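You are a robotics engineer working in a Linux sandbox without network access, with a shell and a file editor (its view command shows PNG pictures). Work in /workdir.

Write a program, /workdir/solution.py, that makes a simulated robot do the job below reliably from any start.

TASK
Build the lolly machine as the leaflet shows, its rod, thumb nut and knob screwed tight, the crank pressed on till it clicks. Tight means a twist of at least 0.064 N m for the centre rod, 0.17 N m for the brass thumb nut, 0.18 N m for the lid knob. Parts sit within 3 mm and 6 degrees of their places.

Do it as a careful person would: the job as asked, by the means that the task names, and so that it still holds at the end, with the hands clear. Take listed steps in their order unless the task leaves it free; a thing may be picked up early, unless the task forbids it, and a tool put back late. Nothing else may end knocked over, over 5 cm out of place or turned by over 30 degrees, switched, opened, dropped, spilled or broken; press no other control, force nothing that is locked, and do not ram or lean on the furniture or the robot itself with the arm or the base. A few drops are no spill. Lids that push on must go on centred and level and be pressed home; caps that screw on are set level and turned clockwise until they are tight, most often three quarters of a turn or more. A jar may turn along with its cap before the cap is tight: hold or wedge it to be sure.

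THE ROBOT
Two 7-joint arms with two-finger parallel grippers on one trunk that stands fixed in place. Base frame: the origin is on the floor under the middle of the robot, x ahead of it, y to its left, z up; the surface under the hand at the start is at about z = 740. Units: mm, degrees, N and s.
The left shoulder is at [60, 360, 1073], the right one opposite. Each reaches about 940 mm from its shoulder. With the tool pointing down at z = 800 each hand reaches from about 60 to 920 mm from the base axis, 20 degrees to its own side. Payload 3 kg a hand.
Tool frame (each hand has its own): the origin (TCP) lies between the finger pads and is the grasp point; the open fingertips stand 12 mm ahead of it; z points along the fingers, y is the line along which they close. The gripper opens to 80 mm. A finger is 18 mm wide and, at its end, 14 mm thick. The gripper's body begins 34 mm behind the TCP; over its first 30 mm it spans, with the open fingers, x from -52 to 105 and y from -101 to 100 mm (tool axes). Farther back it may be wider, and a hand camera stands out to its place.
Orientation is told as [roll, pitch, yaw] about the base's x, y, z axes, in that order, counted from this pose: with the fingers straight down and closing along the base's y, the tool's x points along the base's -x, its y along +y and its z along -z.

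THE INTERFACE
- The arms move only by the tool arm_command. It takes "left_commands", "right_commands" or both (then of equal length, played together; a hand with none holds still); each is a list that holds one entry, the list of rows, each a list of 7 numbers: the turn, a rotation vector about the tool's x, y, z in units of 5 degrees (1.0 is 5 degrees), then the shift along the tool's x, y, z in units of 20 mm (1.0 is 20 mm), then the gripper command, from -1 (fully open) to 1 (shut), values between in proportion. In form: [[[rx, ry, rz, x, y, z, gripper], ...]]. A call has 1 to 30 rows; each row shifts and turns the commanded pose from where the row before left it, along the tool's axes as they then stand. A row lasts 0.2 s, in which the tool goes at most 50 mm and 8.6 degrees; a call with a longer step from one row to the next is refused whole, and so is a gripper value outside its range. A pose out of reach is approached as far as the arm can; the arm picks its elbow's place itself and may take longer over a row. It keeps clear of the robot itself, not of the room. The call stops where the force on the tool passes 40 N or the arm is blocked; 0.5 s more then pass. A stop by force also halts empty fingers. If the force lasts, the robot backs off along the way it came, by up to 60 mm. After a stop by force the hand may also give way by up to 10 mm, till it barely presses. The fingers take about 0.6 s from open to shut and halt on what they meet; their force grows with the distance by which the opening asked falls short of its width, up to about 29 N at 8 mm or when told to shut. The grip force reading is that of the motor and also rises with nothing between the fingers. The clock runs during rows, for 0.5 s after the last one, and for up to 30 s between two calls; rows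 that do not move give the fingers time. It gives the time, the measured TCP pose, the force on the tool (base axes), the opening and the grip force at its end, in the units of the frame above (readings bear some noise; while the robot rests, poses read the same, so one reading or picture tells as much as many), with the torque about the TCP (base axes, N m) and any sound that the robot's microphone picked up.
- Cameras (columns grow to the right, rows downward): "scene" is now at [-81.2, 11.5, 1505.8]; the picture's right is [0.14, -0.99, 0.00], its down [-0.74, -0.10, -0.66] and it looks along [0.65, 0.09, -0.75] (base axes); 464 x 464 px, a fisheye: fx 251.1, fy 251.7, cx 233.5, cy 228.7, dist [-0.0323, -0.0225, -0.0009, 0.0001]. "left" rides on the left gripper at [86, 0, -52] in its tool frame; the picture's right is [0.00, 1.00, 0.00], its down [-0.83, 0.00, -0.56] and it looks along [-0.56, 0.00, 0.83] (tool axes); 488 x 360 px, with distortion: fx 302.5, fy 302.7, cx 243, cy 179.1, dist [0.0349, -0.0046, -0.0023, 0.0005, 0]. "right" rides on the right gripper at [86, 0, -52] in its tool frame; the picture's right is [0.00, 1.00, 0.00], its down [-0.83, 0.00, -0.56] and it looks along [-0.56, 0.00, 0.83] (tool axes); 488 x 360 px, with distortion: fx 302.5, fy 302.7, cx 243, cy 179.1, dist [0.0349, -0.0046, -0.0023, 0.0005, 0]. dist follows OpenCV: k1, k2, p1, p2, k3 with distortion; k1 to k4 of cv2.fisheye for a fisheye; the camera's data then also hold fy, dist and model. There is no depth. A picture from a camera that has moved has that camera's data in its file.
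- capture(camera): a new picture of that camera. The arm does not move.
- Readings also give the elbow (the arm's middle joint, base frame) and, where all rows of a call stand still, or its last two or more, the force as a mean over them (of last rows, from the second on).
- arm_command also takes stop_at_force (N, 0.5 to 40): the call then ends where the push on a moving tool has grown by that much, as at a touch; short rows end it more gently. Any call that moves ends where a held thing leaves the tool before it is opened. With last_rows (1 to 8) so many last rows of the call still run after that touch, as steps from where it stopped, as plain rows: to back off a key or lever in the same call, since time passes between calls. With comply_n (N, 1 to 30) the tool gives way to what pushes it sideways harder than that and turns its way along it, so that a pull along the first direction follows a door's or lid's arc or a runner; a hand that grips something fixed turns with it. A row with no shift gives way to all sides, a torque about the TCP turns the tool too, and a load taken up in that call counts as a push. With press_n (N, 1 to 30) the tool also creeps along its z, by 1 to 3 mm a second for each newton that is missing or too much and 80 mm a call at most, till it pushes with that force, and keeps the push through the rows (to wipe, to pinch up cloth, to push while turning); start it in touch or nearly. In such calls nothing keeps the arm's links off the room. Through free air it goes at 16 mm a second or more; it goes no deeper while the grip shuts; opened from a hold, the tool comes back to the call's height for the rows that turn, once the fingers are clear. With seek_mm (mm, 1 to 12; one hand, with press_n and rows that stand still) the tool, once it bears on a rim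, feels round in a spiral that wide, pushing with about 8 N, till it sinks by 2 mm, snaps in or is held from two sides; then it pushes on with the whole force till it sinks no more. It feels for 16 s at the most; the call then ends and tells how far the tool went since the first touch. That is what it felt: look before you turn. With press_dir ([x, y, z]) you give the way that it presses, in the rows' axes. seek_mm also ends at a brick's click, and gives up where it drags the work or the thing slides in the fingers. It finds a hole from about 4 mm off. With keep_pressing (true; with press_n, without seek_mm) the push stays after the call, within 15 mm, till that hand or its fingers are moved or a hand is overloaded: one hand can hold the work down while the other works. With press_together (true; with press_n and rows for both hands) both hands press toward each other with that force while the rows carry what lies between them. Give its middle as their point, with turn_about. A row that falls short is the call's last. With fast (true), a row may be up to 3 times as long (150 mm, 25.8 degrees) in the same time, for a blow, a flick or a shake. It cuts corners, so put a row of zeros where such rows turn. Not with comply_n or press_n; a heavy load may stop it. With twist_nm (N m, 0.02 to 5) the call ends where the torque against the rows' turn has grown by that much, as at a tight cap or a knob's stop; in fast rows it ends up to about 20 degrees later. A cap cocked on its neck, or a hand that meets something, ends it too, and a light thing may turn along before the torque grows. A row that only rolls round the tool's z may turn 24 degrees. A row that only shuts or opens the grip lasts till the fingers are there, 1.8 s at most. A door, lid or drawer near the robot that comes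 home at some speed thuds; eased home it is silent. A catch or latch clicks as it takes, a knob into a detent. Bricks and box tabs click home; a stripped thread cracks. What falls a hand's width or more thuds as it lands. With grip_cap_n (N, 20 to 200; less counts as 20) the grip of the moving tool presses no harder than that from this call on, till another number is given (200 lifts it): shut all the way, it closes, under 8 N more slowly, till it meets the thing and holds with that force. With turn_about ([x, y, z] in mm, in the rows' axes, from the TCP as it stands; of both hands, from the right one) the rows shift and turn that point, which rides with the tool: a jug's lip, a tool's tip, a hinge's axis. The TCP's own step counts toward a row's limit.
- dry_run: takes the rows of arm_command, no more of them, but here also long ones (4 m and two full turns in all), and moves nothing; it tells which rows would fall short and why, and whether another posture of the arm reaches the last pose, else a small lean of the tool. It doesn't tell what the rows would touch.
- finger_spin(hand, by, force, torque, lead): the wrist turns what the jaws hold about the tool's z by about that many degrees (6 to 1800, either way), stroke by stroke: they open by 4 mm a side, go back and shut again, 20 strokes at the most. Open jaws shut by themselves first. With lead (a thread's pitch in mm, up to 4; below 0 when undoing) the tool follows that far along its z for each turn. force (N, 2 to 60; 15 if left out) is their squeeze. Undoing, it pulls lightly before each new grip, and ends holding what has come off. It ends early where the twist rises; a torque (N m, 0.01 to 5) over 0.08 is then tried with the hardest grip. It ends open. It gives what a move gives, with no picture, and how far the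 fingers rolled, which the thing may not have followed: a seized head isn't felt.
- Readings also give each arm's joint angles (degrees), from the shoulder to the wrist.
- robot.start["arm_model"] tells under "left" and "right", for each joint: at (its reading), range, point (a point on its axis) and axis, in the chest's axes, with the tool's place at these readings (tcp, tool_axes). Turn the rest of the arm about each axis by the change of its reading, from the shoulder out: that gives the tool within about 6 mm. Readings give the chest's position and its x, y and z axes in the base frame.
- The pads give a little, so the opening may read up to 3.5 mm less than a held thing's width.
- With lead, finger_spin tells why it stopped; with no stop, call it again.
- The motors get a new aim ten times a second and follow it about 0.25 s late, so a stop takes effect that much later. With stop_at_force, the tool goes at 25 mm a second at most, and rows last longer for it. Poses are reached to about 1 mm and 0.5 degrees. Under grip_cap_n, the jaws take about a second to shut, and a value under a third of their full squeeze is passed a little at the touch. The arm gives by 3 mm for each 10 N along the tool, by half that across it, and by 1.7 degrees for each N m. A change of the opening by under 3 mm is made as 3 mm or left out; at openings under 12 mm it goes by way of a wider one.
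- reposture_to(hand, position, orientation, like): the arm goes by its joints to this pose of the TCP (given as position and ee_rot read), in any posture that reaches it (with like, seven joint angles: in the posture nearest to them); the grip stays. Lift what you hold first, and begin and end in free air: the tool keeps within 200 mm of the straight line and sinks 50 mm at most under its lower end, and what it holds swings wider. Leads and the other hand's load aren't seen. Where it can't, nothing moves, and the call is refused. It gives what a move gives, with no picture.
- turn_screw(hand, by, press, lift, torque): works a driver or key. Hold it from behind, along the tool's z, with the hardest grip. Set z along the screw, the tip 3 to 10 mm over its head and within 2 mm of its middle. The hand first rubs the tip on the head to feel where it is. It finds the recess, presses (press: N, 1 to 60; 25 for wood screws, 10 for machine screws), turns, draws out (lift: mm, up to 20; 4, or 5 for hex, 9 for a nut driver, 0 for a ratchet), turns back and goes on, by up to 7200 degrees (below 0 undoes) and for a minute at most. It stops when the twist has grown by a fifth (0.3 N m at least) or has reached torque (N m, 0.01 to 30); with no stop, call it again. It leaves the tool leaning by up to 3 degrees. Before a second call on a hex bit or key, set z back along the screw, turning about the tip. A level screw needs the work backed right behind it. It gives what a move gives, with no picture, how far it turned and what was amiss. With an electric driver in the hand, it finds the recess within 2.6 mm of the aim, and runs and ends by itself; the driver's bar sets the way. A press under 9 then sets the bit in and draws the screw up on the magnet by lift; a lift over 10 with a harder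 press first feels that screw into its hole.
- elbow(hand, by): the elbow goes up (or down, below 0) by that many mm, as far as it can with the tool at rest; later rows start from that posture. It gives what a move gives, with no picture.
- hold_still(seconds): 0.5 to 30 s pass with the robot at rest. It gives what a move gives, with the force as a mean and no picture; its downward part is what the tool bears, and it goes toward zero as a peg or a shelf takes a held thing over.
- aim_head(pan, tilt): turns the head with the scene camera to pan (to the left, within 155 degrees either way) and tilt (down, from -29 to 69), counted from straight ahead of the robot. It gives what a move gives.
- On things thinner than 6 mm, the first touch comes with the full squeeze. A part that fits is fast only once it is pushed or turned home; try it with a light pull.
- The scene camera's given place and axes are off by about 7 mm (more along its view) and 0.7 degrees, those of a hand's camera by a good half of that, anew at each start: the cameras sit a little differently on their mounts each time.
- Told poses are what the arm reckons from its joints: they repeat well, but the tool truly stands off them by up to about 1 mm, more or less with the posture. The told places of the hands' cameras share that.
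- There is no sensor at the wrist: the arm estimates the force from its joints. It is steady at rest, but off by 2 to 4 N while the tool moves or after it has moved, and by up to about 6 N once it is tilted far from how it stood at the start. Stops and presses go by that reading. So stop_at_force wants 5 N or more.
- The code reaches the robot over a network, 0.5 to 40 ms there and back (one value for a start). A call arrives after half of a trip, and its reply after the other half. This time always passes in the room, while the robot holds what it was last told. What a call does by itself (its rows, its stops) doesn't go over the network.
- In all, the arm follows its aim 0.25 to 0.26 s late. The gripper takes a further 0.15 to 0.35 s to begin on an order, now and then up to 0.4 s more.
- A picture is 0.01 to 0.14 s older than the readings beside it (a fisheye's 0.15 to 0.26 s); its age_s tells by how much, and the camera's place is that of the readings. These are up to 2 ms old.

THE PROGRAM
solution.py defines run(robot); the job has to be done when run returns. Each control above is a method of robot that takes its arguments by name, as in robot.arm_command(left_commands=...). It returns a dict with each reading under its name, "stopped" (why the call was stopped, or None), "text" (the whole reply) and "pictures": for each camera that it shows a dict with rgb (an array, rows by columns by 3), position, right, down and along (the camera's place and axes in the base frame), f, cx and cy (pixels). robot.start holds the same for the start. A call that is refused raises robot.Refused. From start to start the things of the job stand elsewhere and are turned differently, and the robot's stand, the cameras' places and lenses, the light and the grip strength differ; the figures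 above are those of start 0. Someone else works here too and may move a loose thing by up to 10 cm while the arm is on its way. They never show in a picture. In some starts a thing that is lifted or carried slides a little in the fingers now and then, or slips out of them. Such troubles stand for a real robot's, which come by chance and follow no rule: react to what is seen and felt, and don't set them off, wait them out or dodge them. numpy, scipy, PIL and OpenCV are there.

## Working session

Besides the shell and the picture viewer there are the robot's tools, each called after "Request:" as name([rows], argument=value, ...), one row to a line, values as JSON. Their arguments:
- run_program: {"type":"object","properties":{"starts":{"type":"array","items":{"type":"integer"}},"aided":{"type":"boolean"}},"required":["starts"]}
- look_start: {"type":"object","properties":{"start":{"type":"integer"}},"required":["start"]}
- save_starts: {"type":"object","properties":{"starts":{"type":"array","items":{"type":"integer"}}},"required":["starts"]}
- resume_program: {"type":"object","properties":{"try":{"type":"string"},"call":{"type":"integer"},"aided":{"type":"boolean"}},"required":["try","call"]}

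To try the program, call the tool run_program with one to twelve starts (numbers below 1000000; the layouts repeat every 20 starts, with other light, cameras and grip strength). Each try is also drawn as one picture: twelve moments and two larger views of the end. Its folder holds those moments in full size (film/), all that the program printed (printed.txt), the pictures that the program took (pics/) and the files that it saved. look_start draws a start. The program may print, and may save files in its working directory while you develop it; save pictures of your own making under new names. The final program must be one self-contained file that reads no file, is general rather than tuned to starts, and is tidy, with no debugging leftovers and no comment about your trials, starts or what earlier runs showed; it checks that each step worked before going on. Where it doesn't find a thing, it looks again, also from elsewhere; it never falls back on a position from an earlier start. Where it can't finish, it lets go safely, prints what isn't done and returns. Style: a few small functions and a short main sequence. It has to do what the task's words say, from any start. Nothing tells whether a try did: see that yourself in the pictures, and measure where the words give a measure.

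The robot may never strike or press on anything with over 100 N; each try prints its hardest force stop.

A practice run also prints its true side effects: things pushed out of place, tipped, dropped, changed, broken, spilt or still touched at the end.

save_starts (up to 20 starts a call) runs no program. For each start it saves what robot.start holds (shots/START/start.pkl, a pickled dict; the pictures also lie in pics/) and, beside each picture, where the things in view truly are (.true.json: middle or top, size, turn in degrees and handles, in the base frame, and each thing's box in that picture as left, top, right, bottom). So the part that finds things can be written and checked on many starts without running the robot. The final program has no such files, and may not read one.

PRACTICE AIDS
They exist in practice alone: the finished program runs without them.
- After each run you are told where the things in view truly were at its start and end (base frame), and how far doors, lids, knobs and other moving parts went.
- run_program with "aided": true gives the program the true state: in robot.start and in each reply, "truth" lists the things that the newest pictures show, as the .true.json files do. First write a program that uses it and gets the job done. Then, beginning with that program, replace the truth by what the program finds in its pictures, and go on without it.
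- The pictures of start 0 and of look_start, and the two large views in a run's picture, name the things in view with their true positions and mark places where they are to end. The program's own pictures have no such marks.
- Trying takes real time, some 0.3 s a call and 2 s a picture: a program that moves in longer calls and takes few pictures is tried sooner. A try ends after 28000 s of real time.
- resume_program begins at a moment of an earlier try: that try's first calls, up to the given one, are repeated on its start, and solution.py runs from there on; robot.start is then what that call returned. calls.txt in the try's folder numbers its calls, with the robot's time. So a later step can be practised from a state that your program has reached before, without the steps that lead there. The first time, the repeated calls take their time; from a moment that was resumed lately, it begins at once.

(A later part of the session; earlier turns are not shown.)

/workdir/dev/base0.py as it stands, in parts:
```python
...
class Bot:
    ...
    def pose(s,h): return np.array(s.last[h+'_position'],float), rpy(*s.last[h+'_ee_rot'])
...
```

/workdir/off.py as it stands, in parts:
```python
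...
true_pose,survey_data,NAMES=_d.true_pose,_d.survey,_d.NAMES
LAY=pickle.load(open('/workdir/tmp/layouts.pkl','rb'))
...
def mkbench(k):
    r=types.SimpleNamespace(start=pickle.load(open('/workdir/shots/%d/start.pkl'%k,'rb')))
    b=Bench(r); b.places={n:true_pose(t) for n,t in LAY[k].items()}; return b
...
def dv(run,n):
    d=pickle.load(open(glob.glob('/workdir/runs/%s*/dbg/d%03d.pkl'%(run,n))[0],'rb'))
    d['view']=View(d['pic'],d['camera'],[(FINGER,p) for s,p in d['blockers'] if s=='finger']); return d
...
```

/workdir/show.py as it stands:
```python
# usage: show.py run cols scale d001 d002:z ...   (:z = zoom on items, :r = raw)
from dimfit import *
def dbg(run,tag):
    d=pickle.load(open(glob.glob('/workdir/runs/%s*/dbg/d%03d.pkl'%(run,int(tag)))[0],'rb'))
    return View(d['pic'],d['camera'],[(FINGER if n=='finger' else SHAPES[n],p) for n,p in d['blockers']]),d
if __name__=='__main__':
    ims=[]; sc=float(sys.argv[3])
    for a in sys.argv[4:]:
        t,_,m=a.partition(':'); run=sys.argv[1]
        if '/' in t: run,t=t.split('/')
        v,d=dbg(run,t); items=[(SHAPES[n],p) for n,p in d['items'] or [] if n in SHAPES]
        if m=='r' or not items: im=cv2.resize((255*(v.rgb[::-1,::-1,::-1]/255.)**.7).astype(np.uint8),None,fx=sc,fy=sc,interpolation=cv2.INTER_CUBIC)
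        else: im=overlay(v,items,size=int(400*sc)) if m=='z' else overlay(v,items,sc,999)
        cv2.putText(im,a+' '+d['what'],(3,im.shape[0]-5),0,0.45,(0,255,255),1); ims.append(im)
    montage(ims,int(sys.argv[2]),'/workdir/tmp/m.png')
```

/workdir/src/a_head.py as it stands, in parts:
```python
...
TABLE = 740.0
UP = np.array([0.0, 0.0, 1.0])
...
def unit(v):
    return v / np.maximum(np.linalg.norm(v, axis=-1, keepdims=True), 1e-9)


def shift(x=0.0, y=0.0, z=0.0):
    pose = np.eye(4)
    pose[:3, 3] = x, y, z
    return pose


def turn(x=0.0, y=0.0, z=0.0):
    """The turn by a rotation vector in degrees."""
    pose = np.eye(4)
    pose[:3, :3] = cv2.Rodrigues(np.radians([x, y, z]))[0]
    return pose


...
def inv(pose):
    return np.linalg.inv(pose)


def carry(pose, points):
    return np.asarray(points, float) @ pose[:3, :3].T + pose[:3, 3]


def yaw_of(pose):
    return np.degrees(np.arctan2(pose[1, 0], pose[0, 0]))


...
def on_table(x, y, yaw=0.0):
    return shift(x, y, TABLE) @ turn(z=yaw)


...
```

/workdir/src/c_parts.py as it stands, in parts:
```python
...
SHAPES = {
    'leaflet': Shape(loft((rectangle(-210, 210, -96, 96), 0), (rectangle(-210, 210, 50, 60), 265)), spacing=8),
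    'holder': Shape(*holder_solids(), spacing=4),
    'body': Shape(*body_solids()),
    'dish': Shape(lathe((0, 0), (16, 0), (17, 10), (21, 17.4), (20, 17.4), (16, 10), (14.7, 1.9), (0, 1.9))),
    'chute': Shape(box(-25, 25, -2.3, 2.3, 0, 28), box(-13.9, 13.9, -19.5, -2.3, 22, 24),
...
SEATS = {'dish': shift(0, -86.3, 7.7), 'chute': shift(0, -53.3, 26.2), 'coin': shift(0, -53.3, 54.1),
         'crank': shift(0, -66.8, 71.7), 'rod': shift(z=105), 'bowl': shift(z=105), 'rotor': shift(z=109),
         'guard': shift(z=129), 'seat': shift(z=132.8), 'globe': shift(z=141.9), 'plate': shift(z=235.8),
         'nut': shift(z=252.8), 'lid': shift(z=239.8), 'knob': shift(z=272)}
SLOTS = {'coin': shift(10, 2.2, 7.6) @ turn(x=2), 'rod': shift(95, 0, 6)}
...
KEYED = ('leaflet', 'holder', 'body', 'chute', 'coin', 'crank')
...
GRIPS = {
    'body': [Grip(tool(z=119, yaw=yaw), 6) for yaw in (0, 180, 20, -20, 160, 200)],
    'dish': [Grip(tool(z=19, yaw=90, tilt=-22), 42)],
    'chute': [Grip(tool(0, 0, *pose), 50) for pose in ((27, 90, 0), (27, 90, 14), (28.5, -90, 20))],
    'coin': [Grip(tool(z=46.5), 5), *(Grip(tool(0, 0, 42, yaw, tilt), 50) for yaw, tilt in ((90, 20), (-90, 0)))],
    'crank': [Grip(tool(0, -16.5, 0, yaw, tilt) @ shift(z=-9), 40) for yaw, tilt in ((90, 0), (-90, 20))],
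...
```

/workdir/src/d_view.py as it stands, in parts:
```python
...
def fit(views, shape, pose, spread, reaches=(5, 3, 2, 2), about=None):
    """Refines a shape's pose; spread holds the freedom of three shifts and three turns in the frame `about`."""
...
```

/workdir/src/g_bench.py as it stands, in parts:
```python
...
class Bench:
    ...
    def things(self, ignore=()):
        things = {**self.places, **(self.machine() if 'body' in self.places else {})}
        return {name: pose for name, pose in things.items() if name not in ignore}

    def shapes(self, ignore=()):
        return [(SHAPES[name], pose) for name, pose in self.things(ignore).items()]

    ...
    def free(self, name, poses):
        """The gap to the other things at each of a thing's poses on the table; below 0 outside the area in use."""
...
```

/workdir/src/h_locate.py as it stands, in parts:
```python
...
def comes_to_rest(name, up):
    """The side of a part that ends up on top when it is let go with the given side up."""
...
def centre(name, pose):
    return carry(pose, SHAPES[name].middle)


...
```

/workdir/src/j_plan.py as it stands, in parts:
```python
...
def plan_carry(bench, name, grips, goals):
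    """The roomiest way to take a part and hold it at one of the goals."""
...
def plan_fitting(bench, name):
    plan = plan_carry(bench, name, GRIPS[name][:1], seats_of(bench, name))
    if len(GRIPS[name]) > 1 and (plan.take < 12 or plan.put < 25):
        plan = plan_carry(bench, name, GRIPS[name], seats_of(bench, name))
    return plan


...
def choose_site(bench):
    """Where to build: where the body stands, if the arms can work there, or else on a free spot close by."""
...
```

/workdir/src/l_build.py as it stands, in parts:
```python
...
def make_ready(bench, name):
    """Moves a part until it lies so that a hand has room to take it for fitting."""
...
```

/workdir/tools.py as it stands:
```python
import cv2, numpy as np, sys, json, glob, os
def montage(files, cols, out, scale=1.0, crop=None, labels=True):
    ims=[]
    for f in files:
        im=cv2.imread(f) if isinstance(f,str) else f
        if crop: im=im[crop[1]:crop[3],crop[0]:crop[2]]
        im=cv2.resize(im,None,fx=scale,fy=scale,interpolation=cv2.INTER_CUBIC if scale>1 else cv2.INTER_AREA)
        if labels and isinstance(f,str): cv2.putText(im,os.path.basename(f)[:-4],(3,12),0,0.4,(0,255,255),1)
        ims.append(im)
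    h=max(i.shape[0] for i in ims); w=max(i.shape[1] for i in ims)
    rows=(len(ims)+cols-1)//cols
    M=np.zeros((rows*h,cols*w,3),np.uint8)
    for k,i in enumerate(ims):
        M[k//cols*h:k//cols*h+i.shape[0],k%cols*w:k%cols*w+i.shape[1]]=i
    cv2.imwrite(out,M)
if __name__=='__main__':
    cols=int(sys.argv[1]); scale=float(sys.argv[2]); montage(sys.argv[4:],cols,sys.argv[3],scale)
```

```bash
cd /workdir && cat > tmp/u1.py <<'E'
from off import *
np.set_printoptions(precision=2)
# at the grasp picture: free translation fit minus the kept pose, in the tool-yaw frame
res=collections.defaultdict(list)
for pat in ('038','039','042'):
  for f in sorted(glob.glob('/workdir/runs/%s*/log.txt'%pat)):
    run=f.split('/')[-2]; prev=''
    for l in open(f):
        m=re.match(r'\[(\d+) \d+s\] load (\w*) d(\d+)',l)
        if m and ' gripped ' in prev:
            name=m.group(2); d=dv(run,int(m.group(3))); v=d['view']; pose=d['items'][0][1]
            if name in('body',) or (name not in KEYED and pose[2,2]<0.99): continue
            if 'SLID' in l: print(run,l.strip()[:120]); continue
            ray=unit(centre(name,pose)-v.camera[:3,3])
            about=shift(*centre(name,pose)); about[:3,:3]=v.camera[:3,:3]
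            p,e=fit([v],SHAPES[name],pose,(3,3,3),(3,2,2),about)
            res[name].append((run[-3:],(p-pose)[:3,3]@ray,e))
        if '>' not in l: prev=l
for n,r in res.items():
    a=np.array([x[1] for x in r]); print(n,len(a),'along ray mean %.2f sd %.2f'%(np.median(a),1.48*np.median(abs(a-np.median(a)))),'min %.1f max %.1f'%(a.min(),a.max()),'edges %.2f'%np.median([x[2] for x in r]))
E
OMP_NUM_THREADS=1 python3 - < tmp/u1.py
cat > tmp/u2.py <<'E'
from off import *
np.set_printoptions(precision=1)
for pat in ('036','037','038','039','042'):
  for f in sorted(glob.glob('/workdir/runs/%s*/log.txt'%pat)):
    run=f.split('/')[-2]; seq=[];name=None;last=None
    def flush():
        if len(seq)>3:
            d=dv(run,last); 
            print(run[:3],run[-3:],name,len(seq),'gaps',[int(round(s[2])) for s in seq[1:14]],'final',seq[-1][:2],'view',view)
    for l in list(open(f))+['[0 0s] plan x']:
        m=re.match(r'\[(\d+) \d+s\] machine  d(\d+)',l)
        if m and len(seq)==1:
            last=int(m.group(2)); d=dv(run,last); body=d['items'][0][1]; view=unit((inv(body)@d['camera'])[:2,3]*-1+SEATS[name][:2,3])
        m=re.match(r'\[(\d+) \d+s\] fed (\w*)  \[(.*?)\]',l)
        if m: name=m.group(2); seq.append(np.array(m.group(3).split(),float))
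        if ' plan ' in l or 'TROUBLE' in l: flush(); seq=[]
E
OMP_NUM_THREADS=1 python3 - < tmp/u2.py
```

```text
038_start102 [313 391s] load crank d052 [ 4.91  0.07 -3.32 -0.19 -7.16  0.  ] 0.43 0.72 39.0 SLID
038_start102 [460 583s] load crank d082 [ 4.83  0.06 -3.18  0.06 -7.01 -0.09] 0.44 0.73 39.0 SLID
039_start122 [335 464s] load seat d053 [ 0.14 -0.5  -0.05  3.45 -0.22  0.38] 0.46 0.76 2.2 SLID
039_start122 [1069 1558s] load plate d217 [-0.97  0.12  0.99 -0.09 -0.47  0.23] 0.45 0.7 20.5 SLID
039_start122 [1359 1971s] load knob d268 [0.45 0.29 0.44 1.08 0.07 0.03] 0.17 0.29 26.1 SLID
039_start123 [116 194s] load dish d012 [-0.86  0.89  0.71 -0.25  0.11  0.02] 0.35 0.63 39.7 SLID
039_start123 [204 319s] load dish d028 [-1.58 -0.5   1.3   0.04 -0.19  0.15] 0.32 0.63 39.9 SLID
039_start123 [300 438s] load chute d047 [-2.61 -0.25  1.85 -0.18 -9.43 -0.04] 0.33 0.71 50.0 SLID
039_start123 [373 569s] load chute d061 [ 0.26  0.19 -0.21  0.27 -3.55  0.22] 0.39 0.63 50.0 SLID
039_start123 [565 901s] load crank d097 [-0.36 -0.04  0.32  1.39  2.99  0.37] 0.37 0.75 39.1 SLID
039_start123 [609 975s] load crank d105 [-0.71 -0.11  1.71 -0.29  1.29 -0.09] 0.44 0.7 14.7 SLID
039_start124 [324 456s] load seat d050 [ 0.68 -0.28 -0.34  3.15 -1.14 -1.32] 0.47 0.72 2.0 SLID
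039_start125 [1311 2199s] load coin d269 [ 0.32 -0.11 -0.63 -0.04 -2.5   0.25] 0.44 0.66 49.5 SLID
039_start125 [1424 2418s] load coin d290 [ 0.72  0.04 -0.92 -0.48 -1.96  0.45] 0.47 0.77 49.8 SLID
042_start128 [797 1357s] load nut d138 [-1.41  0.49 -0.29 -0.18 -1.67 -0.1 ] 0.37 0.71 22.7 SLID
042_start129 [122 170s] load dish d014 [-0.39 -0.08  0.85  0.18  0.19  0.  ] 0.3 0.62 39.7 SLID
042_start130 [125 195s] load dish d015 [-0.62 -0.2   0.71  0.53  0.19 -0.1 ] 0.36 0.59 39.6 SLID
042_start130 [211 324s] load chute d032 [ 0.35 -0.53  0.76  0.01  0.2  -0.73] 0.2 0.65 50.1 SLID
042_start130 [250 409s] load chute d039 [-0.21  0.34  0.66 -0.03 -0.44 -0.24] 0.4 0.67 49.2 SLID
042_start130 [468 785s] load coin d077 [-0.59  0.1   0.62 -0.6  -1.22  0.64] 0.33 0.58 27.0 SLID
042_start130 [509 875s] load coin d084 [-1.96  0.23  0.53 -0.04  0.3   0.47] 0.37 0.59 49.5 SLID
042_start130 [1314 2150s] load globe d240 [ 0.32 -0.05 -0.28 -2.06  2.77  0.49] 0.31 0.48 59.1 SLID
042_start132 [94 152s] load dish d008 [ 0.13 -0.16  0.93 -0.58 -0.81 -0.01] 0.16 0.55 39.9 SLID
042_start132 [181 285s] load dish d023 [-0.61 -0.23  1.12 -0.04 -0.97 -0.01] 0.29 0.57 40.3 SLID
042_start132 [365 520s] load crank d057 [ 0.11 -0.32  0.6  -0.73 -1.22 -0.25] 0.35 0.64 39.1 SLID
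042_start132 [587 964s] load guard d092 [ 0.83  0.21  2.81  0.5  -0.64 -0.21] 0.37 0.68 20.5 SLID
042_start132 [669 1049s] load seat d103 [-0.27 -0.26 -0.01  3.5  -0.22  0.69] 0.48 0.75 2.3 SLID
042_start132 [711 1110s] load globe d110 [-1.43 -0.41  1.61  0.86 -0.99  0.43] 0.31 0.47 59.3 SLID
042_start132 [911 1326s] load nut d138 [ 0.6   0.15  0.5   0.24 -1.08 -0.  ] 0.45 0.7 23.2 SLID
042_start132 [1208 1728s] load knob d197 [ 1.87 -0.35  0.09 -1.07  0.88 -0.02] 0.16 0.59 26.4 SLID
042_start133 [292 448s] load coin d045 [-0.47  0.08 -0.86 -0.41 -1.94  0.52] 0.47 0.76 49.8 SLID
042_start134 [109 168s] load dish d012 [-1.55 -0.08  0.79 -0.13  0.14 -0.05] 0.41 0.65 39.8 SLID
042_start134 [406 456s] load dish d052 [-1.54  0.88  0.74  0.28 -0.05 -0.21] 0.32 0.54 40.0 SLID
042_start134 [1075 1528s] load seat d178 [-1.17 -0.37  1.86  0.41  0.52  0.61] 0.28 0.53 2.1 SLID
042_start134 [1495 2291s] load knob d250 [ 0.68 -0.09  0.79 -0.06 -0.41 -0.03] 0.13 0.3 26.9 SLID
042_start135 [70 95s] load dish d004 [-1.19 -0.06  0.65  0.03  0.01  0.12] 0.42 0.67 40.0 SLID
042_start135 [685 1141s] load seat d110 [ 0.04 -0.53 -0.36  3.88 -0.48 -0.01] 0.39 0.74 2.3 SLID
042_start137 [480 765s] load crank d079 [ 0.96 -0.    0.34 -0.31  0.98 -0.21] 0.23 0.68 39.2 SLID
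042_start141 [320 510s] load coin d052 [ 0.49  0.15 -0.64  0.36  1.91 -0.68] 0.34 0.6 49.7 SLID
042_start141 [361 594s] load coin d059 [ 0.29 -0.07  0.99 -0.26 -0.49  0.84] 0.21 0.42 50.0 SLID
dish 32 along ray mean -0.66 sd 0.52 min -1.7 max 1.4 edges 0.59
chute 41 along ray mean 0.12 sd 0.62 min -1.3 max 2.0 edges 0.61
coin 38 along ray mean -0.05 sd 0.25 min -1.1 max 1.1 edges 0.60
crank 33 along ray mean 0.15 sd 0.68 min -1.0 max 3.5 edges 0.58
rod 23 along ray mean 0.22 sd 0.50 min -0.7 max 2.2 edges 0.58
bowl 17 along ray mean -0.03 sd 0.16 min -1.3 max 0.8 edges 0.54
rotor 18 along ray mean -0.48 sd 0.43 min -1.5 max 0.2 edges 0.68
guard 16 along ray mean -0.90 sd 0.33 min -2.2 max -0.6 edges 0.56
seat 11 along ray mean 0.02 sd 0.30 min -0.7 max 0.4 edges 0.67
globe 19 along ray mean -0.22 sd 0.30 min -1.4 max 0.2 edges 0.54
plate 15 along ray mean -0.28 sd 0.25 min -0.9 max 0.1 edges 0.72
nut 28 along ray mean 0.19 sd 0.95 min -2.1 max 2.2 edges 0.65
lid 17 along ray mean -0.32 sd 0.54 min -1.3 max 0.6 edges 0.66
knob 21 along ray mean 1.61 sd 1.83 min -0.5 max 3.5 edges 0.47
036 110 rod 8 gaps [12, 12, 12, 12, 12, 12, 0] final [ 1.5 -1.5] view [-0.5  0.9]
037 110 nut 4 gaps [34, 35, 7] final [-0.3  0.4] view [-0.5  0.9]
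038 114 crank 4 gaps [6, 6, 0] final [-0.5  0.7] view [-0.  1.]
038 119 plate 4 gaps [6, 6, 0] final [0.2 0.6] view [ 0.2 -1. ]
039 125 dish 4 gaps [6, 6, 1] final [-0.2 -0.5] view [0.3 0.9]
042 128 dish 10 gaps [6, 5, 6, 5, 6, 5, 4, 6, 0] final [-0.3 -1.3] view [-0.2  1. ]
042 130 bowl 6 gaps [107, 87, 83, 53, 2] final [-0.2  0.5] view [-0.1  1. ]
042 132 guard 7 gaps [106, 105, 104, 99, 99, 48] final [-0.8 -0.1] view [0.9 0.5]
042 132 globe 9 gaps [9, 8, 8, 9, 8, 8, 9, 3] final [-0.2  0.3] view [1.  0.2]
042 132 plate 11 gaps [47, 47, 48, 47, 47, 48, 47, 47, 47, 0] final [1.6 0.2] view [-0.7 -0.7]
042 134 dish 32 gaps [6, 7, 7, 6, 6, 6, 5, 7, 4, 7, 7, 4, 7] final [2.4 1.5] view [-0.3  1. ]
042 135 dish 10 gaps [7, 7, 6, 6, 6, 6, 7, 7, 1] final [-0.6 -1.5] view [0.1 1. ]
042 137 nut 13 gaps [36, 35, 35, 36, 35, 29, 30, 28, 24, 11, 12, 7] final [-0.5  0.3] view [-0.9  0.5]
042 141 bowl 10 gaps [33, 5, 4, 4, 4, 4, 4, 4, 1] final [0.  1.7] view [ 0.7 -0.7]
042 141 guard 5 gaps [103, 102, 103, 48] final [-0.2 -1.5] view [-0.1 -1. ]
042 141 plate 5 gaps [46, 47, 47, 0] final [ 0.2 -0.8] view [-1. -0.]
042 141 nut 6 gaps [36, 35, 34, 20, 7] final [-0.  -0.1] view [-0.7 -0.7]
```

```bash
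cd /workdir && cat tmp/t4.py | head -20; OMP_NUM_THREADS=1 python3 - <<'E'
import glob,re,collections
r=collections.defaultdict(list)
for f in sorted(glob.glob('/workdir/runs/03[89]*/log.txt')+glob.glob('/workdir/runs/042*/log.txt')):
    for l in open(f):
        m=re.match(r'\[(\d+) \d+s\] inspect (\w+) d(\d+) \[(.*)\] (.*)',l)
        if m: r[m.group(2)].append((float(m.group(5)),f.split('/')[-2][-3:]+'/'+m.group(3)))
for n,v in r.items():
    v.sort(); print(n,len(v),' '.join('%.2f(%s)'%x for x in v if x[0]<0.5),'| med',v[len(v)//2][0])
E
```

```text
exec(open('off.py').read())
np.set_printoptions(precision=2)
order=list(SEATS); R={}
cnt={}
for run,_,name,n,l in entries('038','inspect'):
    cnt[run,name]=cnt.get((run,name),0)+1
    if cnt[run,name]>3: continue
    d=dv(run,n); body=d['items'][0][1]; k=order.index(name)
    for j,key in ((k,'in'),(k+1,'out')):
        if j>=len(order): continue
        nm=order[j]; v=d['view'].behind((machine_shape(*order[:j]),body)); seat=body@SEATS[nm]; way=seat@turn(x=90*(nm=='crank'))
        if not v.inside(v.project(centre(nm,seat))): continue
        p,e=refit([v],SHAPES[nm],seat,(0.6,0.6,0.6,0.5,0.5),way,grid([0],[0],np.arange(0,SLIDES.get(nm,0)+12,.5)))
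        o=(inv(way)@p)[:3,3]; R.setdefault((nm,key),[]).append((e,np.hypot(*o[:2]),o[2]))
for nm in order:
    for key in ('in','out'):
        a=np.array(R.get((nm,key),[(0,0,0)])); print(nm,key,np.sort(a[:,0]),'lat max %.1f gap %.1f..%.1f'%(a[:,1].max(),a[:,2].min(),a[:,2].max()))
dish 22  | med 0.59
chute 17 0.44(141/034) 0.48(102/032) | med 0.63
coin 20 0.38(141/065) 0.39(130/099) 0.40(130/101) 0.42(130/097) 0.44(130/104) 0.47(141/067) | med 0.56
crank 14 0.47(118/054) 0.48(113/038) 0.49(114/040) | med 0.6
rod 13  | med 0.72
bowl 13  | med 0.67
rotor 12  | med 0.78
guard 13 0.39(116/073) 0.41(114/073) 0.44(116/075) 0.48(119/082) | med 0.54
seat 34 0.17(115/082) 0.18(115/138) 0.18(115/186) 0.19(115/080) 0.19(115/162) 0.19(115/214) 0.21(115/108) 0.21(115/110) 0.21(115/136) 0.21(115/160) 0.21(115/184) 0.22(115/212) 0.27(115/078) 0.28(115/210) 0.30(115/075) 0.30(115/106) 0.31(115/158) 0.32(115/134) 0.33(115/182) 0.37(114/082) 0.39(115/071) 0.39(115/073) 0.40(116/082) 0.40(116/084) 0.45(118/096) 0.47(114/084) | med 0.32
globe 16 0.36(130/259) 0.37(130/252) 0.37(130/257) 0.38(130/250) 0.38(130/254) 0.41(119/096) 0.41(130/261) 0.43(118/105) 0.45(141/136) 0.47(116/093) | med 0.45
plate 10 0.45(118/112) 0.47(113/090) 0.47(141/145) | med 0.58
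nut 12 0.17(114/114) 0.19(114/112) 0.25(114/116) 0.47(141/164) 0.48(118/119) | med 0.6
lid 9 0.48(119/119) | med 0.62
knob 8 0.42(114/140) | med 0.63
```

```bash
cd /workdir && python3 show.py 042_start130 5 0.75 97:z 99:z 250:z 254:z 038_start116/73:z 038_start116/82:z 038_start114/82:z 038_start114/140:z 042_start141/34:z 042_start141/65:z; OMP_NUM_THREADS=1 python3 - < tmp/t4.py
```

```text
dish in [0.54 0.56 0.57 0.59 0.61 0.61 0.63 0.67 0.7  0.71] lat max 0.5 gap 0.0..0.6
dish out [0] lat max 0.0 gap 0.0..0.0
chute in [0.53 0.62 0.64 0.65 0.65 0.68 0.69 0.69 0.7  0.71] lat max 0.8 gap -0.4..0.1
chute out [0.08 0.14 0.17 0.17 0.19 0.2  0.2  0.2  0.21 0.21] lat max 0.6 gap -0.1..47.8
coin in [0.51 0.53 0.54 0.58 0.59 0.6  0.62 0.63 0.65] lat max 0.6 gap -0.7..-0.3
coin out [0.16 0.16 0.17 0.21 0.21 0.22 0.23 0.23 0.24 0.3 ] lat max 0.9 gap -0.9..0.4
crank in [0.49 0.51 0.52 0.58 0.62 0.65 0.68] lat max 0.5 gap -0.1..0.4
crank out [0.2  0.21 0.22 0.23 0.25 0.26 0.28 0.28 0.28] lat max 0.6 gap -0.9..0.1
rod in [0.57 0.69 0.69 0.7  0.72 0.73 0.74] lat max 0.3 gap -0.1..0.1
rod out [0] lat max 0.0 gap 0.0..0.0
bowl in [0.69 0.71 0.71 0.72 0.73 0.73 0.74] lat max 1.0 gap -0.3..0.2
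bowl out [0.09 0.14 0.15 0.15 0.18 0.19 0.23] lat max 0.4 gap -0.2..0.1
rotor in [0.76 0.77 0.77 0.78 0.8  0.81] lat max 0.5 gap -0.2..0.2
rotor out [0.14 0.18 0.19 0.19 0.22 0.23 0.28] lat max 0.5 gap -0.1..25.8
guard in [0.62 0.66 0.68 0.69 0.72 0.74 0.75] lat max 0.9 gap -0.2..0.5
guard out [0.21 0.21 0.23 0.31 0.33 0.35] lat max 0.7 gap -0.5..12.8
seat in [0.78 0.79 0.8  0.8  0.81 0.81 0.83 0.84 0.85 0.85] lat max 1.6 gap -0.7..0.1
seat out [0.22 0.27 0.28 0.29 0.31 0.33 0.34] lat max 1.3 gap 0.3..0.7
globe in [0.48 0.48 0.54 0.61 0.62] lat max 1.3 gap 0.2..0.6
globe out [0.08 0.1  0.1  0.1  0.12 0.13 0.13 0.14 0.14 0.14] lat max 0.4 gap -0.3..0.3
plate in [0.62 0.63 0.64 0.65 0.71] lat max 1.0 gap -0.1..0.5
plate out [0.17 0.21 0.22 0.24 0.34] lat max 1.0 gap -1.1..0.1
nut in [0.54 0.57 0.58 0.62 0.66 0.66 0.68] lat max 1.3 gap -0.1..0.2
nut out [0.33 0.35 0.36 0.38 0.39] lat max 0.5 gap -0.1..0.3
lid in [0.67 0.68 0.7  0.8  0.83] lat max 1.5 gap -0.9..-0.0
lid out [0.14 0.15 0.16 0.18 0.19 0.21 0.23] lat max 0.9 gap 0.2..0.4
knob in [0.66 0.72 0.73 0.8  0.83] lat max 0.6 gap -0.4..-0.3
knob out [0.08 0.08 0.08 0.17 0.23] lat max 0.6 gap 0.1..0.3
```

View /workdir/tmp/m.png

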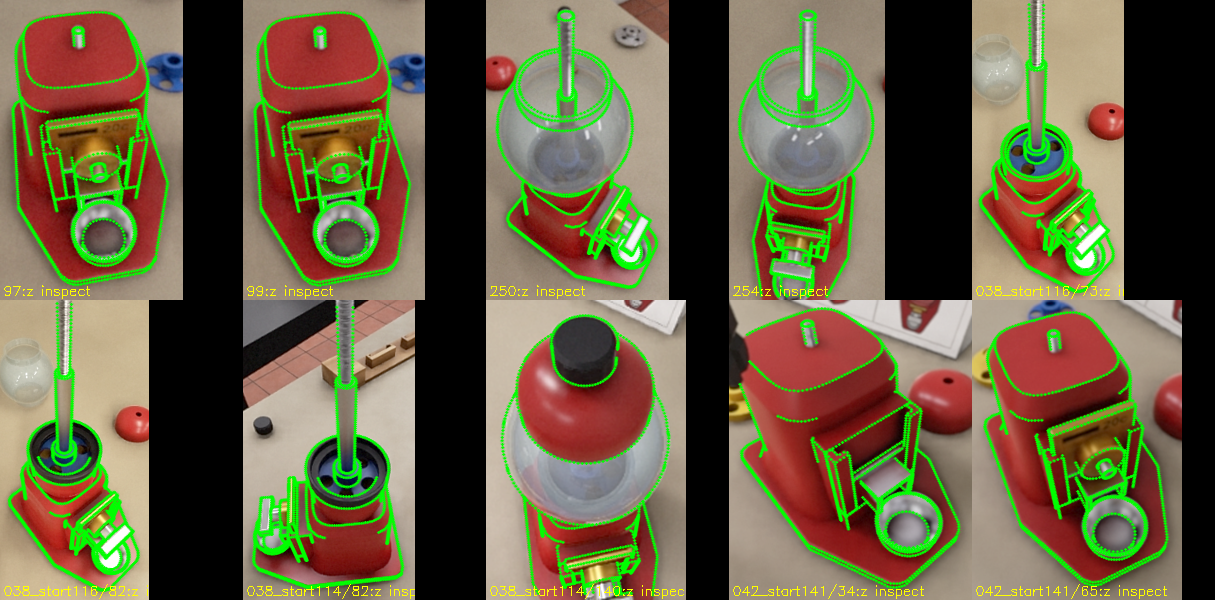

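```bash
cd /workdir && cat > tmp/u3.py <<'E'
from off import *
import os
KS=[int(k) for k in os.environ.get('KS',','.join(map(str,range(20)))).split(',')]
for k in KS:
    b=mkbench(k); b.places['coin']=b.places['holder']@SLOTS['coin']; b.places['rod']=b.places['holder']@SLOTS['rod']
    b.area=ConvexHull(np.concatenate([carry(p,s.hull)[:,:2] for s,p in b.shapes()])).equations
    t=time.time(); site=choose_site(b); moved=site is not b.places['body']; b.places['body']=site; out=[]
    t=time.time()-t
    for n in SEATS:
        p=plan_fitting(b,n)
        if p.take<5 or p.put<14: out.append('%s %d/%d'%(n,p.take,p.put))
        b.built.append(n); del b.places[n]
    print(k,'moved' if moved else 'stay',site[:2,3],round(yaw_of(site)),'%.0fs'%t,out,flush=True)
E
(KS=0,1,2,3,4,5,6,7,8,9 OMP_NUM_THREADS=1 python3 - < tmp/u3.py > tmp/o1.txt &  KS=10,11,12,13,14,15,16,17,18,19 OMP_NUM_THREADS=1 python3 - < tmp/u3.py > tmp/o2.txt; wait); cat tmp/o1.txt tmp/o2.txt; cat tmp/t8.py; cat src/e_arm.py
```

```text
0 moved [500.  45.] -30 24s ['dish -99/22']
1 moved [530.  60.] -75 28s []
2 moved [695. -30.] -105 12s []
3 moved [515. -90.] -30 26s ['nut 2/54']
4 moved [ 635. -225.] -165 19s []
5 moved [650. -30.] -45 3s []
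6 moved [635. -30.] -120 33s ['crank -30/39']
7 moved [545. -60.] -30 6s []
8 moved [560.   0.] -45 3s []
9 moved [560. -90.] -45 2s []
10 moved [680. 165.] -150 19s ['chute 2/32']
11 moved [695. 240.] -165 28s ['chute -7/53', 'lid -8/61']
12 moved [605.  75.] -150 26s ['crank -21/40']
13 moved [545. 150.] 165 26s ['chute 0/16', 'crank 4/37']
14 moved [560. -60.] -45 27s ['nut -58/58']
15 stay [ 537.93 -133.12] -86 2s ['crank 1/27']
16 moved [650. -90.] -135 4s []
17 stay [676.79  -5.53] -161 2s []
18 stay [616.  87.] -90 16s ['crank -11/17']
19 moved [650.   0.] -75 33s ['chute -21/50', 'crank -6/17']
exec(open('off.py').read())
np.set_printoptions(precision=2)
_pc=plan_carry
def plan_carry(b,n,g,goals,*a):
    p=_pc(b,n,g,goals,*a); LOG.append('%s:%d/%d/%d'%(goals[0][2,:3].round(1),len(g),p.take,p.put)); return p
ims=[]
for f in sorted(glob.glob('runs/%s*/trouble_*.pkl'%os.environ.get('R','039'))):
    run=f.split('/')[1]; n=f.split('_')[-1][:-4]
    if n not in os.environ['N'].split(): continue
    b=state(run,'trouble_'+n); LOG=[]
    if n not in b.places: continue
    p=plan_setting(b,n)
    print(run,n,centre(n,b.places[n]).round(),b.places[n][2,:3],bool(p),' '.join(LOG).replace('  ',' ').replace('. ',' '))
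    im=np.full((300,300,3),255,np.uint8); c=centre(n,b.places[n])
    for m,P in b.things().items():
        q=(carry(P,SHAPES[m].points)-c)[:,[1,0]]*-.6+150
        for x in q.astype(int): cv2.circle(im,tuple(x),0,(0,0,255) if m==n else (90,90,90))
    cv2.putText(im,run[-3:]+n,(2,12),0,.45,(255,0,0)); im[-1]=im[:,-1]=0; ims.append(im)
while len(ims)%4: ims.append(ims[0]*0)
cv2.imwrite('tmp/m.png',np.vstack([np.hstack(ims[i:i+4]) for i in range(0,len(ims),4)]))
# ---------------------------------------------------------------- arm geometry

def hand_spheres(opening):
    """The gripper's bulk as (x, y, z, radius) in the tool frame."""
    y = opening / 2
    half = [(0, y + 7, 3, 10), (0, y + 15, -12, 11), (0, y + 19, -28, 12), (0, 16, -58, 23), (0, 48, -58, 23),
            (0, 80, -58, 23), (0, 25, -85, 32), (0, 72, -82, 31), (0, 50, -135, 36), (0, 84, -138, 33)]
    middle = [(-36, 0, -66, 25), (95, 0, -68, 21), (62, 0, -84, 18), (0, 0, -140, 50), (0, 0, -195, 55), (0, 0, -255, 55)]
    return np.array(half + [(a, -b, c, r) for a, b, c, r in half] + middle, float)


def hand_corners(opening):
    """The points of the gripper and wrist that would meet the table first, in the tool frame."""
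    quarter = np.array([(9, opening / 2 + 12, 12), (20, 104, -35), (32, 104, -100), (70, 90, -205)])
    return np.array([(-54, y, -47) for y in (-20, 20)] + [(98, y, -50) for y in (-16, 16)]
                    + [corner * (x, y, 1) for corner in quarter for x in (-1, 1) for y in (-1, 1)])


class Arm:
    """The kinematics of one arm; its methods take many postures or poses at once."""

    def __init__(self, side, start):
        model, chest = start['arm_model'][side], np.array(start['chest position'])
        self.at, self.range = np.array(model['at']), np.array(model['range'])
        self.pivots, self.axes = np.array(model['point']) + chest, unit(np.array(model['axis']))
        self.tool = shift(*(model['tcp'] + chest))
        self.tool[:3, :3] = np.transpose(model['tool_axes'])
        self.outward = np.sign(self.pivots[0, 1])
        self.rest = tool(330, 600 * self.outward, TABLE + 300, 20 * self.outward)
        self.rest_joints = self.postures([self.rest])[0][0]
        self.rest_bulk = self.spheres(self.rest_joints[None], 80)[0]

    def links(self, joints):
        """How each link has moved from the model's posture."""
        steps = np.tile(np.eye(4), (len(joints), 7, 1, 1))
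        turns = ((joints - self.at)[..., None] * self.axes).reshape(-1, 3)
        steps[..., :3, :3] = Rotation.from_rotvec(turns, degrees=True).as_matrix().reshape(-1, 7, 3, 3)
        steps[..., :3, 3] = self.pivots - np.einsum('nkij,kj->nki', steps[..., :3, :3], self.pivots)
        return np.stack(list(itertools.accumulate(np.moveaxis(steps, 1, 0), np.matmul)), 1)

    def postures(self, poses, near=None):
        """Joint angles for tool poses, elbow up or near a posture, and the degrees left to the joints' limits."""
        poses = np.array(poses)
        joints = np.zeros((len(poses), 7)) + ([0, 20, 0, 115, 0, 45, 0] if near is None else near)
        if near is None:
            wrist = poses[:, :3, 3] - 205 * poses[:, :3, 2] - self.pivots[0]
            bearing = np.degrees(np.arctan2(wrist[:, 1], wrist[:, 0]))
            yaw = np.degrees(np.arctan2(-poses[:, 0, 1], poses[:, 1, 1]))
            joints[:, 0], joints[:, 6] = -self.outward * bearing, self.outward * (yaw - bearing)
        for _ in range(14):
            links = self.links(joints)
            tool = links[:, -1] @ self.tool
            miss = np.c_[(poses - tool)[:, :3, 3] / 300,
                         Rotation.from_matrix(poses[:, :3, :3] @ tool[:, :3, :3].transpose(0, 2, 1)).as_rotvec()]
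            axes = np.einsum('nkij,kj->nki', links[..., :3, :3], self.axes)
            pivots = np.einsum('nkij,kj->nki', links[..., :3, :3], self.pivots) + links[..., :3, 3]
            slopes = np.concatenate([np.cross(axes, tool[:, None, :3, 3] - pivots) / 300, axes], -1)
            eased = slopes * np.array([1, 1, 0.15, 1, 1, 1, 1])[:, None]
            step = eased @ np.linalg.solve(slopes.transpose(0, 2, 1) @ eased + 0.002 * np.eye(6), miss[..., None])
            joints += np.degrees(step[..., 0]) / np.maximum(2 * abs(step).max(1), 1)
        if near is None:
            joints = self.range.mean(1) + wrap(joints - self.range.mean(1))
        slack = np.minimum(joints - self.range[:, 0], self.range[:, 1] - joints).min(1)
        return joints, np.where(abs(miss).max(1) < 0.005, np.minimum(slack, joints[:, 3] - 35), -99)

    def spheres(self, joints, opening, load=()):
        """The bulk of forearm, hand and load as (x, y, z, radius) in the base frame."""
        elbow, wrist, inward = self.pivots[3], self.pivots[5], -self.outward * self.axes[5]
        forearm = np.array([(*(wrist + along * (elbow - wrist) + aside * inward), radius) for along, aside, radius in
                            [(0, 0, 62), (0, 70, 58), (0.3, 55, 62), (0.6, 0, 100), (1, 0, 120)]])
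        knuckle = np.array([(*(wrist + carry(self.tool, (0, 0, -205))) / 2, 60)])
        links = self.links(joints)
        groups = [(links[:, -1] @ self.tool, np.array([*hand_spheres(opening), *load])),
                  (links[:, 5], knuckle), (links[:, 4], forearm)]
        return np.concatenate([moved_spheres(poses, local) for poses, local in groups], 1)


def moved_spheres(poses, spheres):
    centres = np.einsum('nij,kj->nki', poses[:, :3, :3], spheres[:, :3]) + poses[:, None, :3, 3]
    return np.concatenate([centres, np.broadcast_to(spheres[:, 3:], (*centres.shape[:2], 1))], -1)
```

```bash
cd /workdir && cat >> off.py <<'E'
def fullbench(k):
    b=mkbench(k); b.places['coin']=b.places['holder']@SLOTS['coin']; b.places['rod']=b.places['holder']@SLOTS['rod']
    b.area=ConvexHull(np.concatenate([carry(p,s.hull)[:,:2] for s,p in b.shapes()])).equations; return b
def plot(b,title='',red=(),extra=()):
    im=np.full((330,480,3),255,np.uint8); px=lambda P:((np.asarray(P)[...,:2]-(600,0))[...,[1,0]]*-.42+(240,165)).astype(int)
    for m,P in [*extra,*b.things().items()]:
        col=(0,0,255) if m in red else (200,200,200) if any(P is e[1] for e in extra) else (90,90,90)
        for x in px(carry(P,SHAPES[m].points)): cv2.circle(im,tuple(map(int,x)),0,col)
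        if m not in b.built: cv2.putText(im,m[:3],tuple(map(int,px(centre(m,P))+(8,0))),0,.35,(200,80,0))
    cv2.putText(im,title,(2,325),0,.45,(255,0,0)); im[-1]=im[:,-1]=0; return im
def sheet(ims,cols):
    while len(ims)%cols: ims.append(ims[0]*0)
    cv2.imwrite('/workdir/tmp/m.png',np.vstack([np.hstack(ims[i:i+cols]) for i in range(0,len(ims),cols)]))
E
cat > tmp/u4.py <<'E'
from off import *
ims=[]
for k,site,bad in [(0,(500,45,-30),['dish']),(6,(635,-30,-120),['crank']),(11,(695,240,-165),['chute','lid']),(12,(605,75,-150),['crank']),(14,(560,-60,-45),['nut']),(19,(650,0,-75),['chute','crank'])]:
    b=fullbench(k); old=b.places['body']; b.places['body']=on_table(*site)
    ims.append(plot(b,str(k),bad,[('body',old)]))
sheet(ims,3)
E
OMP_NUM_THREADS=1 python3 - < tmp/u4.py
```

```text
(no output)
```

View /workdir/tmp/m.png

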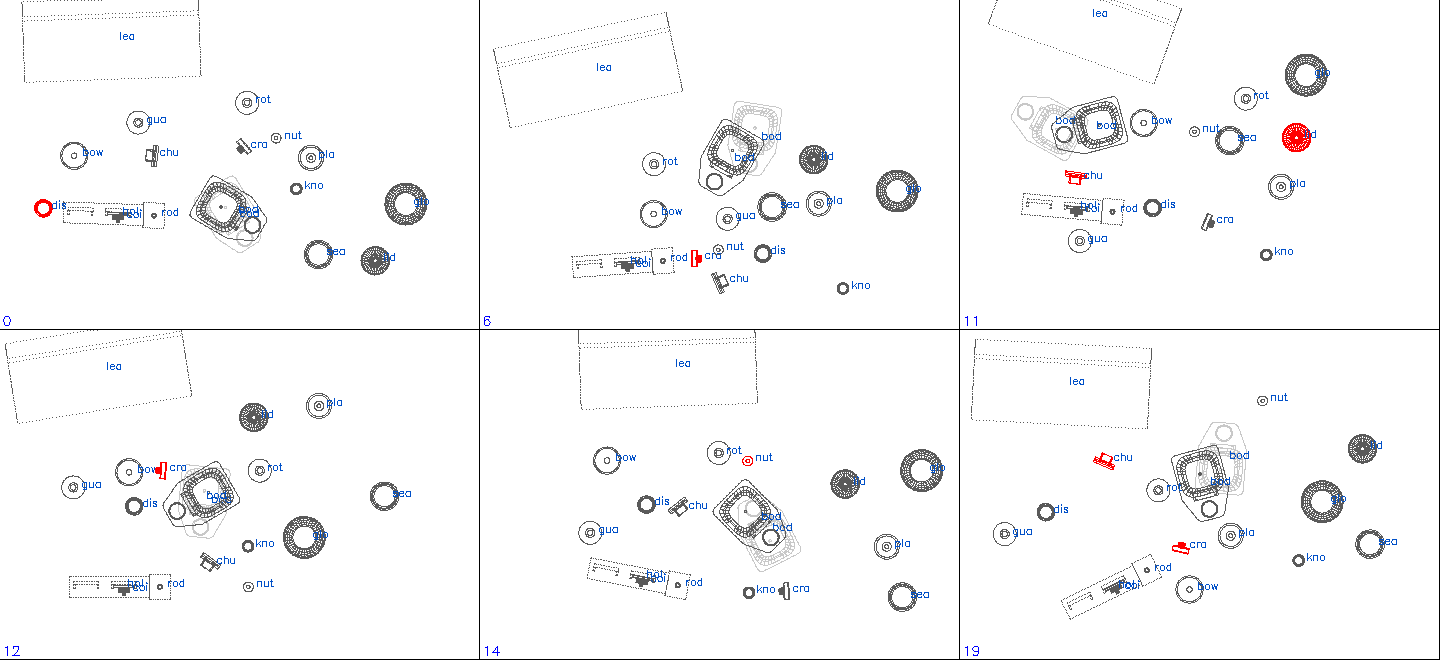

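```bash
cd /workdir && cat >> off.py <<'E'
def randbench(seed):
    "layout seed%20 with the loose parts and the body put down anew"
    b=fullbench(seed%20); rng=np.random.default_rng(seed)
    if seed<20: return b
    loose={n:b.places.pop(n) for n in ['body',*SEATS] if n not in SLOTS}; area=b.area
    pool={n:[true_pose(LAY[k][n]) for k in range(20)] for n in loose}
    for n,p in loose.items():
        for _ in range(500):
            q=pool[n][rng.integers(20)]; c=q[:2,3]+rng.normal(0,40,2)
            P=shift(*c)@turn(z=rng.uniform(0,360))@shift(*-p[:2,3])@p
            b.area=np.array([(0,0,-1.)])
            if b.free(n,P[None])[0]>26 and 360<c[0]<830: break
        b.places[n]=P
    b.area=ConvexHull(np.concatenate([carry(p,s.hull)[:,:2] for s,p in b.shapes()])).equations; return b
E
cat > tmp/u5.py <<'E'
from off import *
g=[];G={}
for k in range(20):
    b=fullbench(k); b.area=np.array([(0,0,-1.)])
    g.append(min(b.free(n,b.places[n][None])[0] for n in ['body',*SEATS] if n not in SLOTS))
    for n in ['body','holder','chute','crank']: G.setdefault(n,[]).append(round(yaw_of(b.places[n])))
print(np.round(g)); print(G)
E
OMP_NUM_THREADS=1 python3 - < tmp/u5.py
cat > tmp/u3.py <<'E'
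from off import *
import os
for k in eval(os.environ['KS']):
    b=randbench(k)
    t=time.time(); site=choose_site(b); moved=site is not b.places['body']; out=[]
    if moved:
        p=plan_carry(b,'body',GRIPS['body'],site[None])
        if min(p[:2])<8: out.append('body %d/%d'%p[:2])
    b.places['body']=site
    t=time.time()-t
    def take(b,n,p): out.append('move %s %d/%d'%(n,p.take,p.put)); b.moving=n
    def set_down(b,h,g): b.places[b.moving]=g
    def make_sure(b,n,c,l):
        P=b.places[n]; up=comes_to_rest(n,P[2,:3]); R=np.eye(4); R[:3,:3]=Rotation.align_vectors([UP],[P[:3,:3]@up])[0].as_matrix()@P[:3,:3]
        Q=shift(*centre(n,P)[:2])@shift(*-carry(R,SHAPES[n].middle)[:2])@R; b.places[n]=shift(z=TABLE-carry(Q,SHAPES[n].hull)[:,2].min())@Q; return True
    for n in SEATS:
        try:
            if 'look_ahead' in globals(): look_ahead(b,n)
            make_ready(b,n)
        except Trouble as e: out.append('FAIL '+n)
        p=plan_fitting(b,n)
        if p.take<3 or p.put<12: out.append('%s %d/%d'%(n,p.take,p.put))
        b.built.append(n); del b.places[n]
    print(k,'moved' if moved else 'stay',site[:2,3].round(),round(yaw_of(site)),'%.0fs'%t,'; '.join(out),flush=True)
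E
cat > p2 <<'E'
#!/bin/bash
# p2 script a b : runs a script on seeds a..b-1 on two cores
(KS="range($2,$3,2)" OMP_NUM_THREADS=1 python3 - < $1 > tmp/o1.txt 2>&1 &  KS="range($2+1,$3,2)" OMP_NUM_THREADS=1 python3 - < $1 > tmp/o2.txt 2>&1; wait); sort -n tmp/o1.txt tmp/o2.txt
E
chmod +x p2; time ./p2 tmp/u3.py 0 40
```

```text
[28. 22. 18. 16. 37. 33. 22. 32. 21. 28. 18. 15. 22. 23. 28. 21. 43. 26. 31. 40.]
{'body': [-58, -88, -94, 53, -101, -43, -99, -102, 60, -170, 84, 151, -96, -2, 117, -86, 93, -161, -90, 85], 'holder': [-92, -90, -89, -88, -90, -97, -86, -99, -91, -92, -103, -95, -90, -80, -101, -104, -77, -93, -91, -64], 'chute': [173, -124, -41, -93, -159, 88, 23, 37, 125, 94, -82, -98, -126, 96, -52, 12, 162, -74, 14, 66], 'crank': [41, -43, 103, -105, 54, -147, -180, 89, -49, 137, -62, 158, -3, -13, 4, 50, 128, 119, -145, -103]}




  File "<stdin>", line 19, in <module>
  File "<stdin>", line 19, in <module>
  File "<string>", line 1361, in grasp
  File "<string>", line 1361, in grasp
  File "<string>", line 1388, in take
  File "<string>", line 1388, in take
  File "<string>", line 1632, in make_ready
  File "<string>", line 1632, in make_ready
  File "<string>", line 619, in call
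  File "<string>", line 619, in call
  File "<string>", line 620, in call
  File "<string>", line 620, in call
  File "<string>", line 630, in play
  File "<string>", line 630, in play
  File "<string>", line 643, in move
  File "<string>", line 643, in move
  File "<string>", line 650, in reach
  File "<string>", line 650, in reach
  File "<string>", line 791, in travel
  File "<string>", line 791, in travel
  File "<string>", line 798, in park
  File "<string>", line 798, in park
  File "<string>", line 809, in make_way
  File "<string>", line 809, in make_way
AttributeError: 'types.SimpleNamespace' object has no attribute 'Refused'
AttributeError: 'types.SimpleNamespace' object has no attribute 'Refused'
AttributeError: 'types.SimpleNamespace' object has no attribute 'arm_command'
AttributeError: 'types.SimpleNamespace' object has no attribute 'arm_command'
During handling of the above exception, another exception occurred:
During handling of the above exception, another exception occurred:
Traceback (most recent call last):
Traceback (most recent call last):
Traceback (most recent call last):
Traceback (most recent call last):
1 moved [530.  60.] -75 28s 
3 moved [515. -90.] -30 25s nut 2/54
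5 moved [650. -30.] -45 4s 
7 moved [545. -60.] -30 7s 
9 moved [560. -90.] -45 3s 
real	1m48.409s
user	2m12.982s
sys	0m1.388s
```

```bash
cd /workdir && sed -i "s/^from off import \*/exec(open('off.py').read())/" tmp/u3.py && sed -i 's/\[0\]>26 and/[0]>17 and/' off.py && time ./p2 tmp/u3.py 0 36
```

```text
0 moved [500.  45.] -30 26s move dish 29/43
1 moved [530.  60.] -75 30s 
2 moved [695. -30.] -105 13s 
3 moved [515. -90.] -30 28s nut 2/54
4 moved [ 635. -225.] -165 20s 
5 moved [650. -30.] -45 4s 
6 moved [635. -30.] -120 37s move crank 19/28
7 moved [545. -60.] -30 7s 
8 moved [560.   0.] -45 4s 
9 moved [560. -90.] -45 3s 
10 moved [680. 165.] -150 21s chute 2/32
11 moved [695. 240.] -165 32s move chute -3/47; move lid 55/57
12 moved [605.  75.] -150 29s move crank 12/22
13 moved [545. 150.] 165 29s chute 0/16
14 moved [560. -60.] -45 31s move nut 12/37
15 stay [ 538. -133.] -86 2s crank 1/27
16 moved [650. -90.] -135 5s 
17 stay [677.  -6.] -161 2s 
18 stay [616.  87.] -90 18s move crank 30/30
19 moved [650.   0.] -75 37s move chute 19/45; move crank 29/30
20 moved [665.   0.] -120 29s 
21 moved [ 695. -195.] -105 30s coin -9/59
22 moved [ 485. -240.] -150 24s 
23 moved [515.  75.] -15 25s FAIL chute; chute -16/59; crank 2/39
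24 moved [ 680. -150.] -135 10s 
25 moved [695. -30.] -120 8s dish 2/29
26 moved [545. 105.] -45 30s move crank 1/54
27 moved [560.   0.] -15 35s move crank 12/33; move nut 8/57
28 moved [695. -15.] -30 7s 
29 moved [650.  60.] -120 39s crank -1/37; nut 2/23
30 moved [695. -60.] -135 3s 
31 stay [647.  97.] 169 23s FAIL crank; crank -21/48
32 moved [650.   0.] -135 6s 
33 moved [650.  15.] -90 33s nut 0/35
34 moved [590.  90.] -150 16s chute -1/55; crank 1/38
35 moved [665. -60.] -105 17s 
real	7m15.511s
user	13m15.535s
sys	0m6.261s
```

```bash
cd /workdir && cat > tmp/u4.py <<'E'
from off import *
ims=[]
for k,site,bad in [(21,(695,-195,-105),['coin']),(23,(515,75,-15),['chute']),(31,(647,97,169),['crank']),(26,(545,105,-45),['crank']),(29,(650,60,-120),['crank','nut']),(13,(545,150,165),['chute'])]:
    b=randbench(k); old=b.places['body']; b.places['body']=on_table(*site)
    ims.append(plot(b,str(k),bad,[('body',old)]))
sheet(ims,3)
E
OMP_NUM_THREADS=1 python3 - < tmp/u4.py
```

```text
(no output)
```

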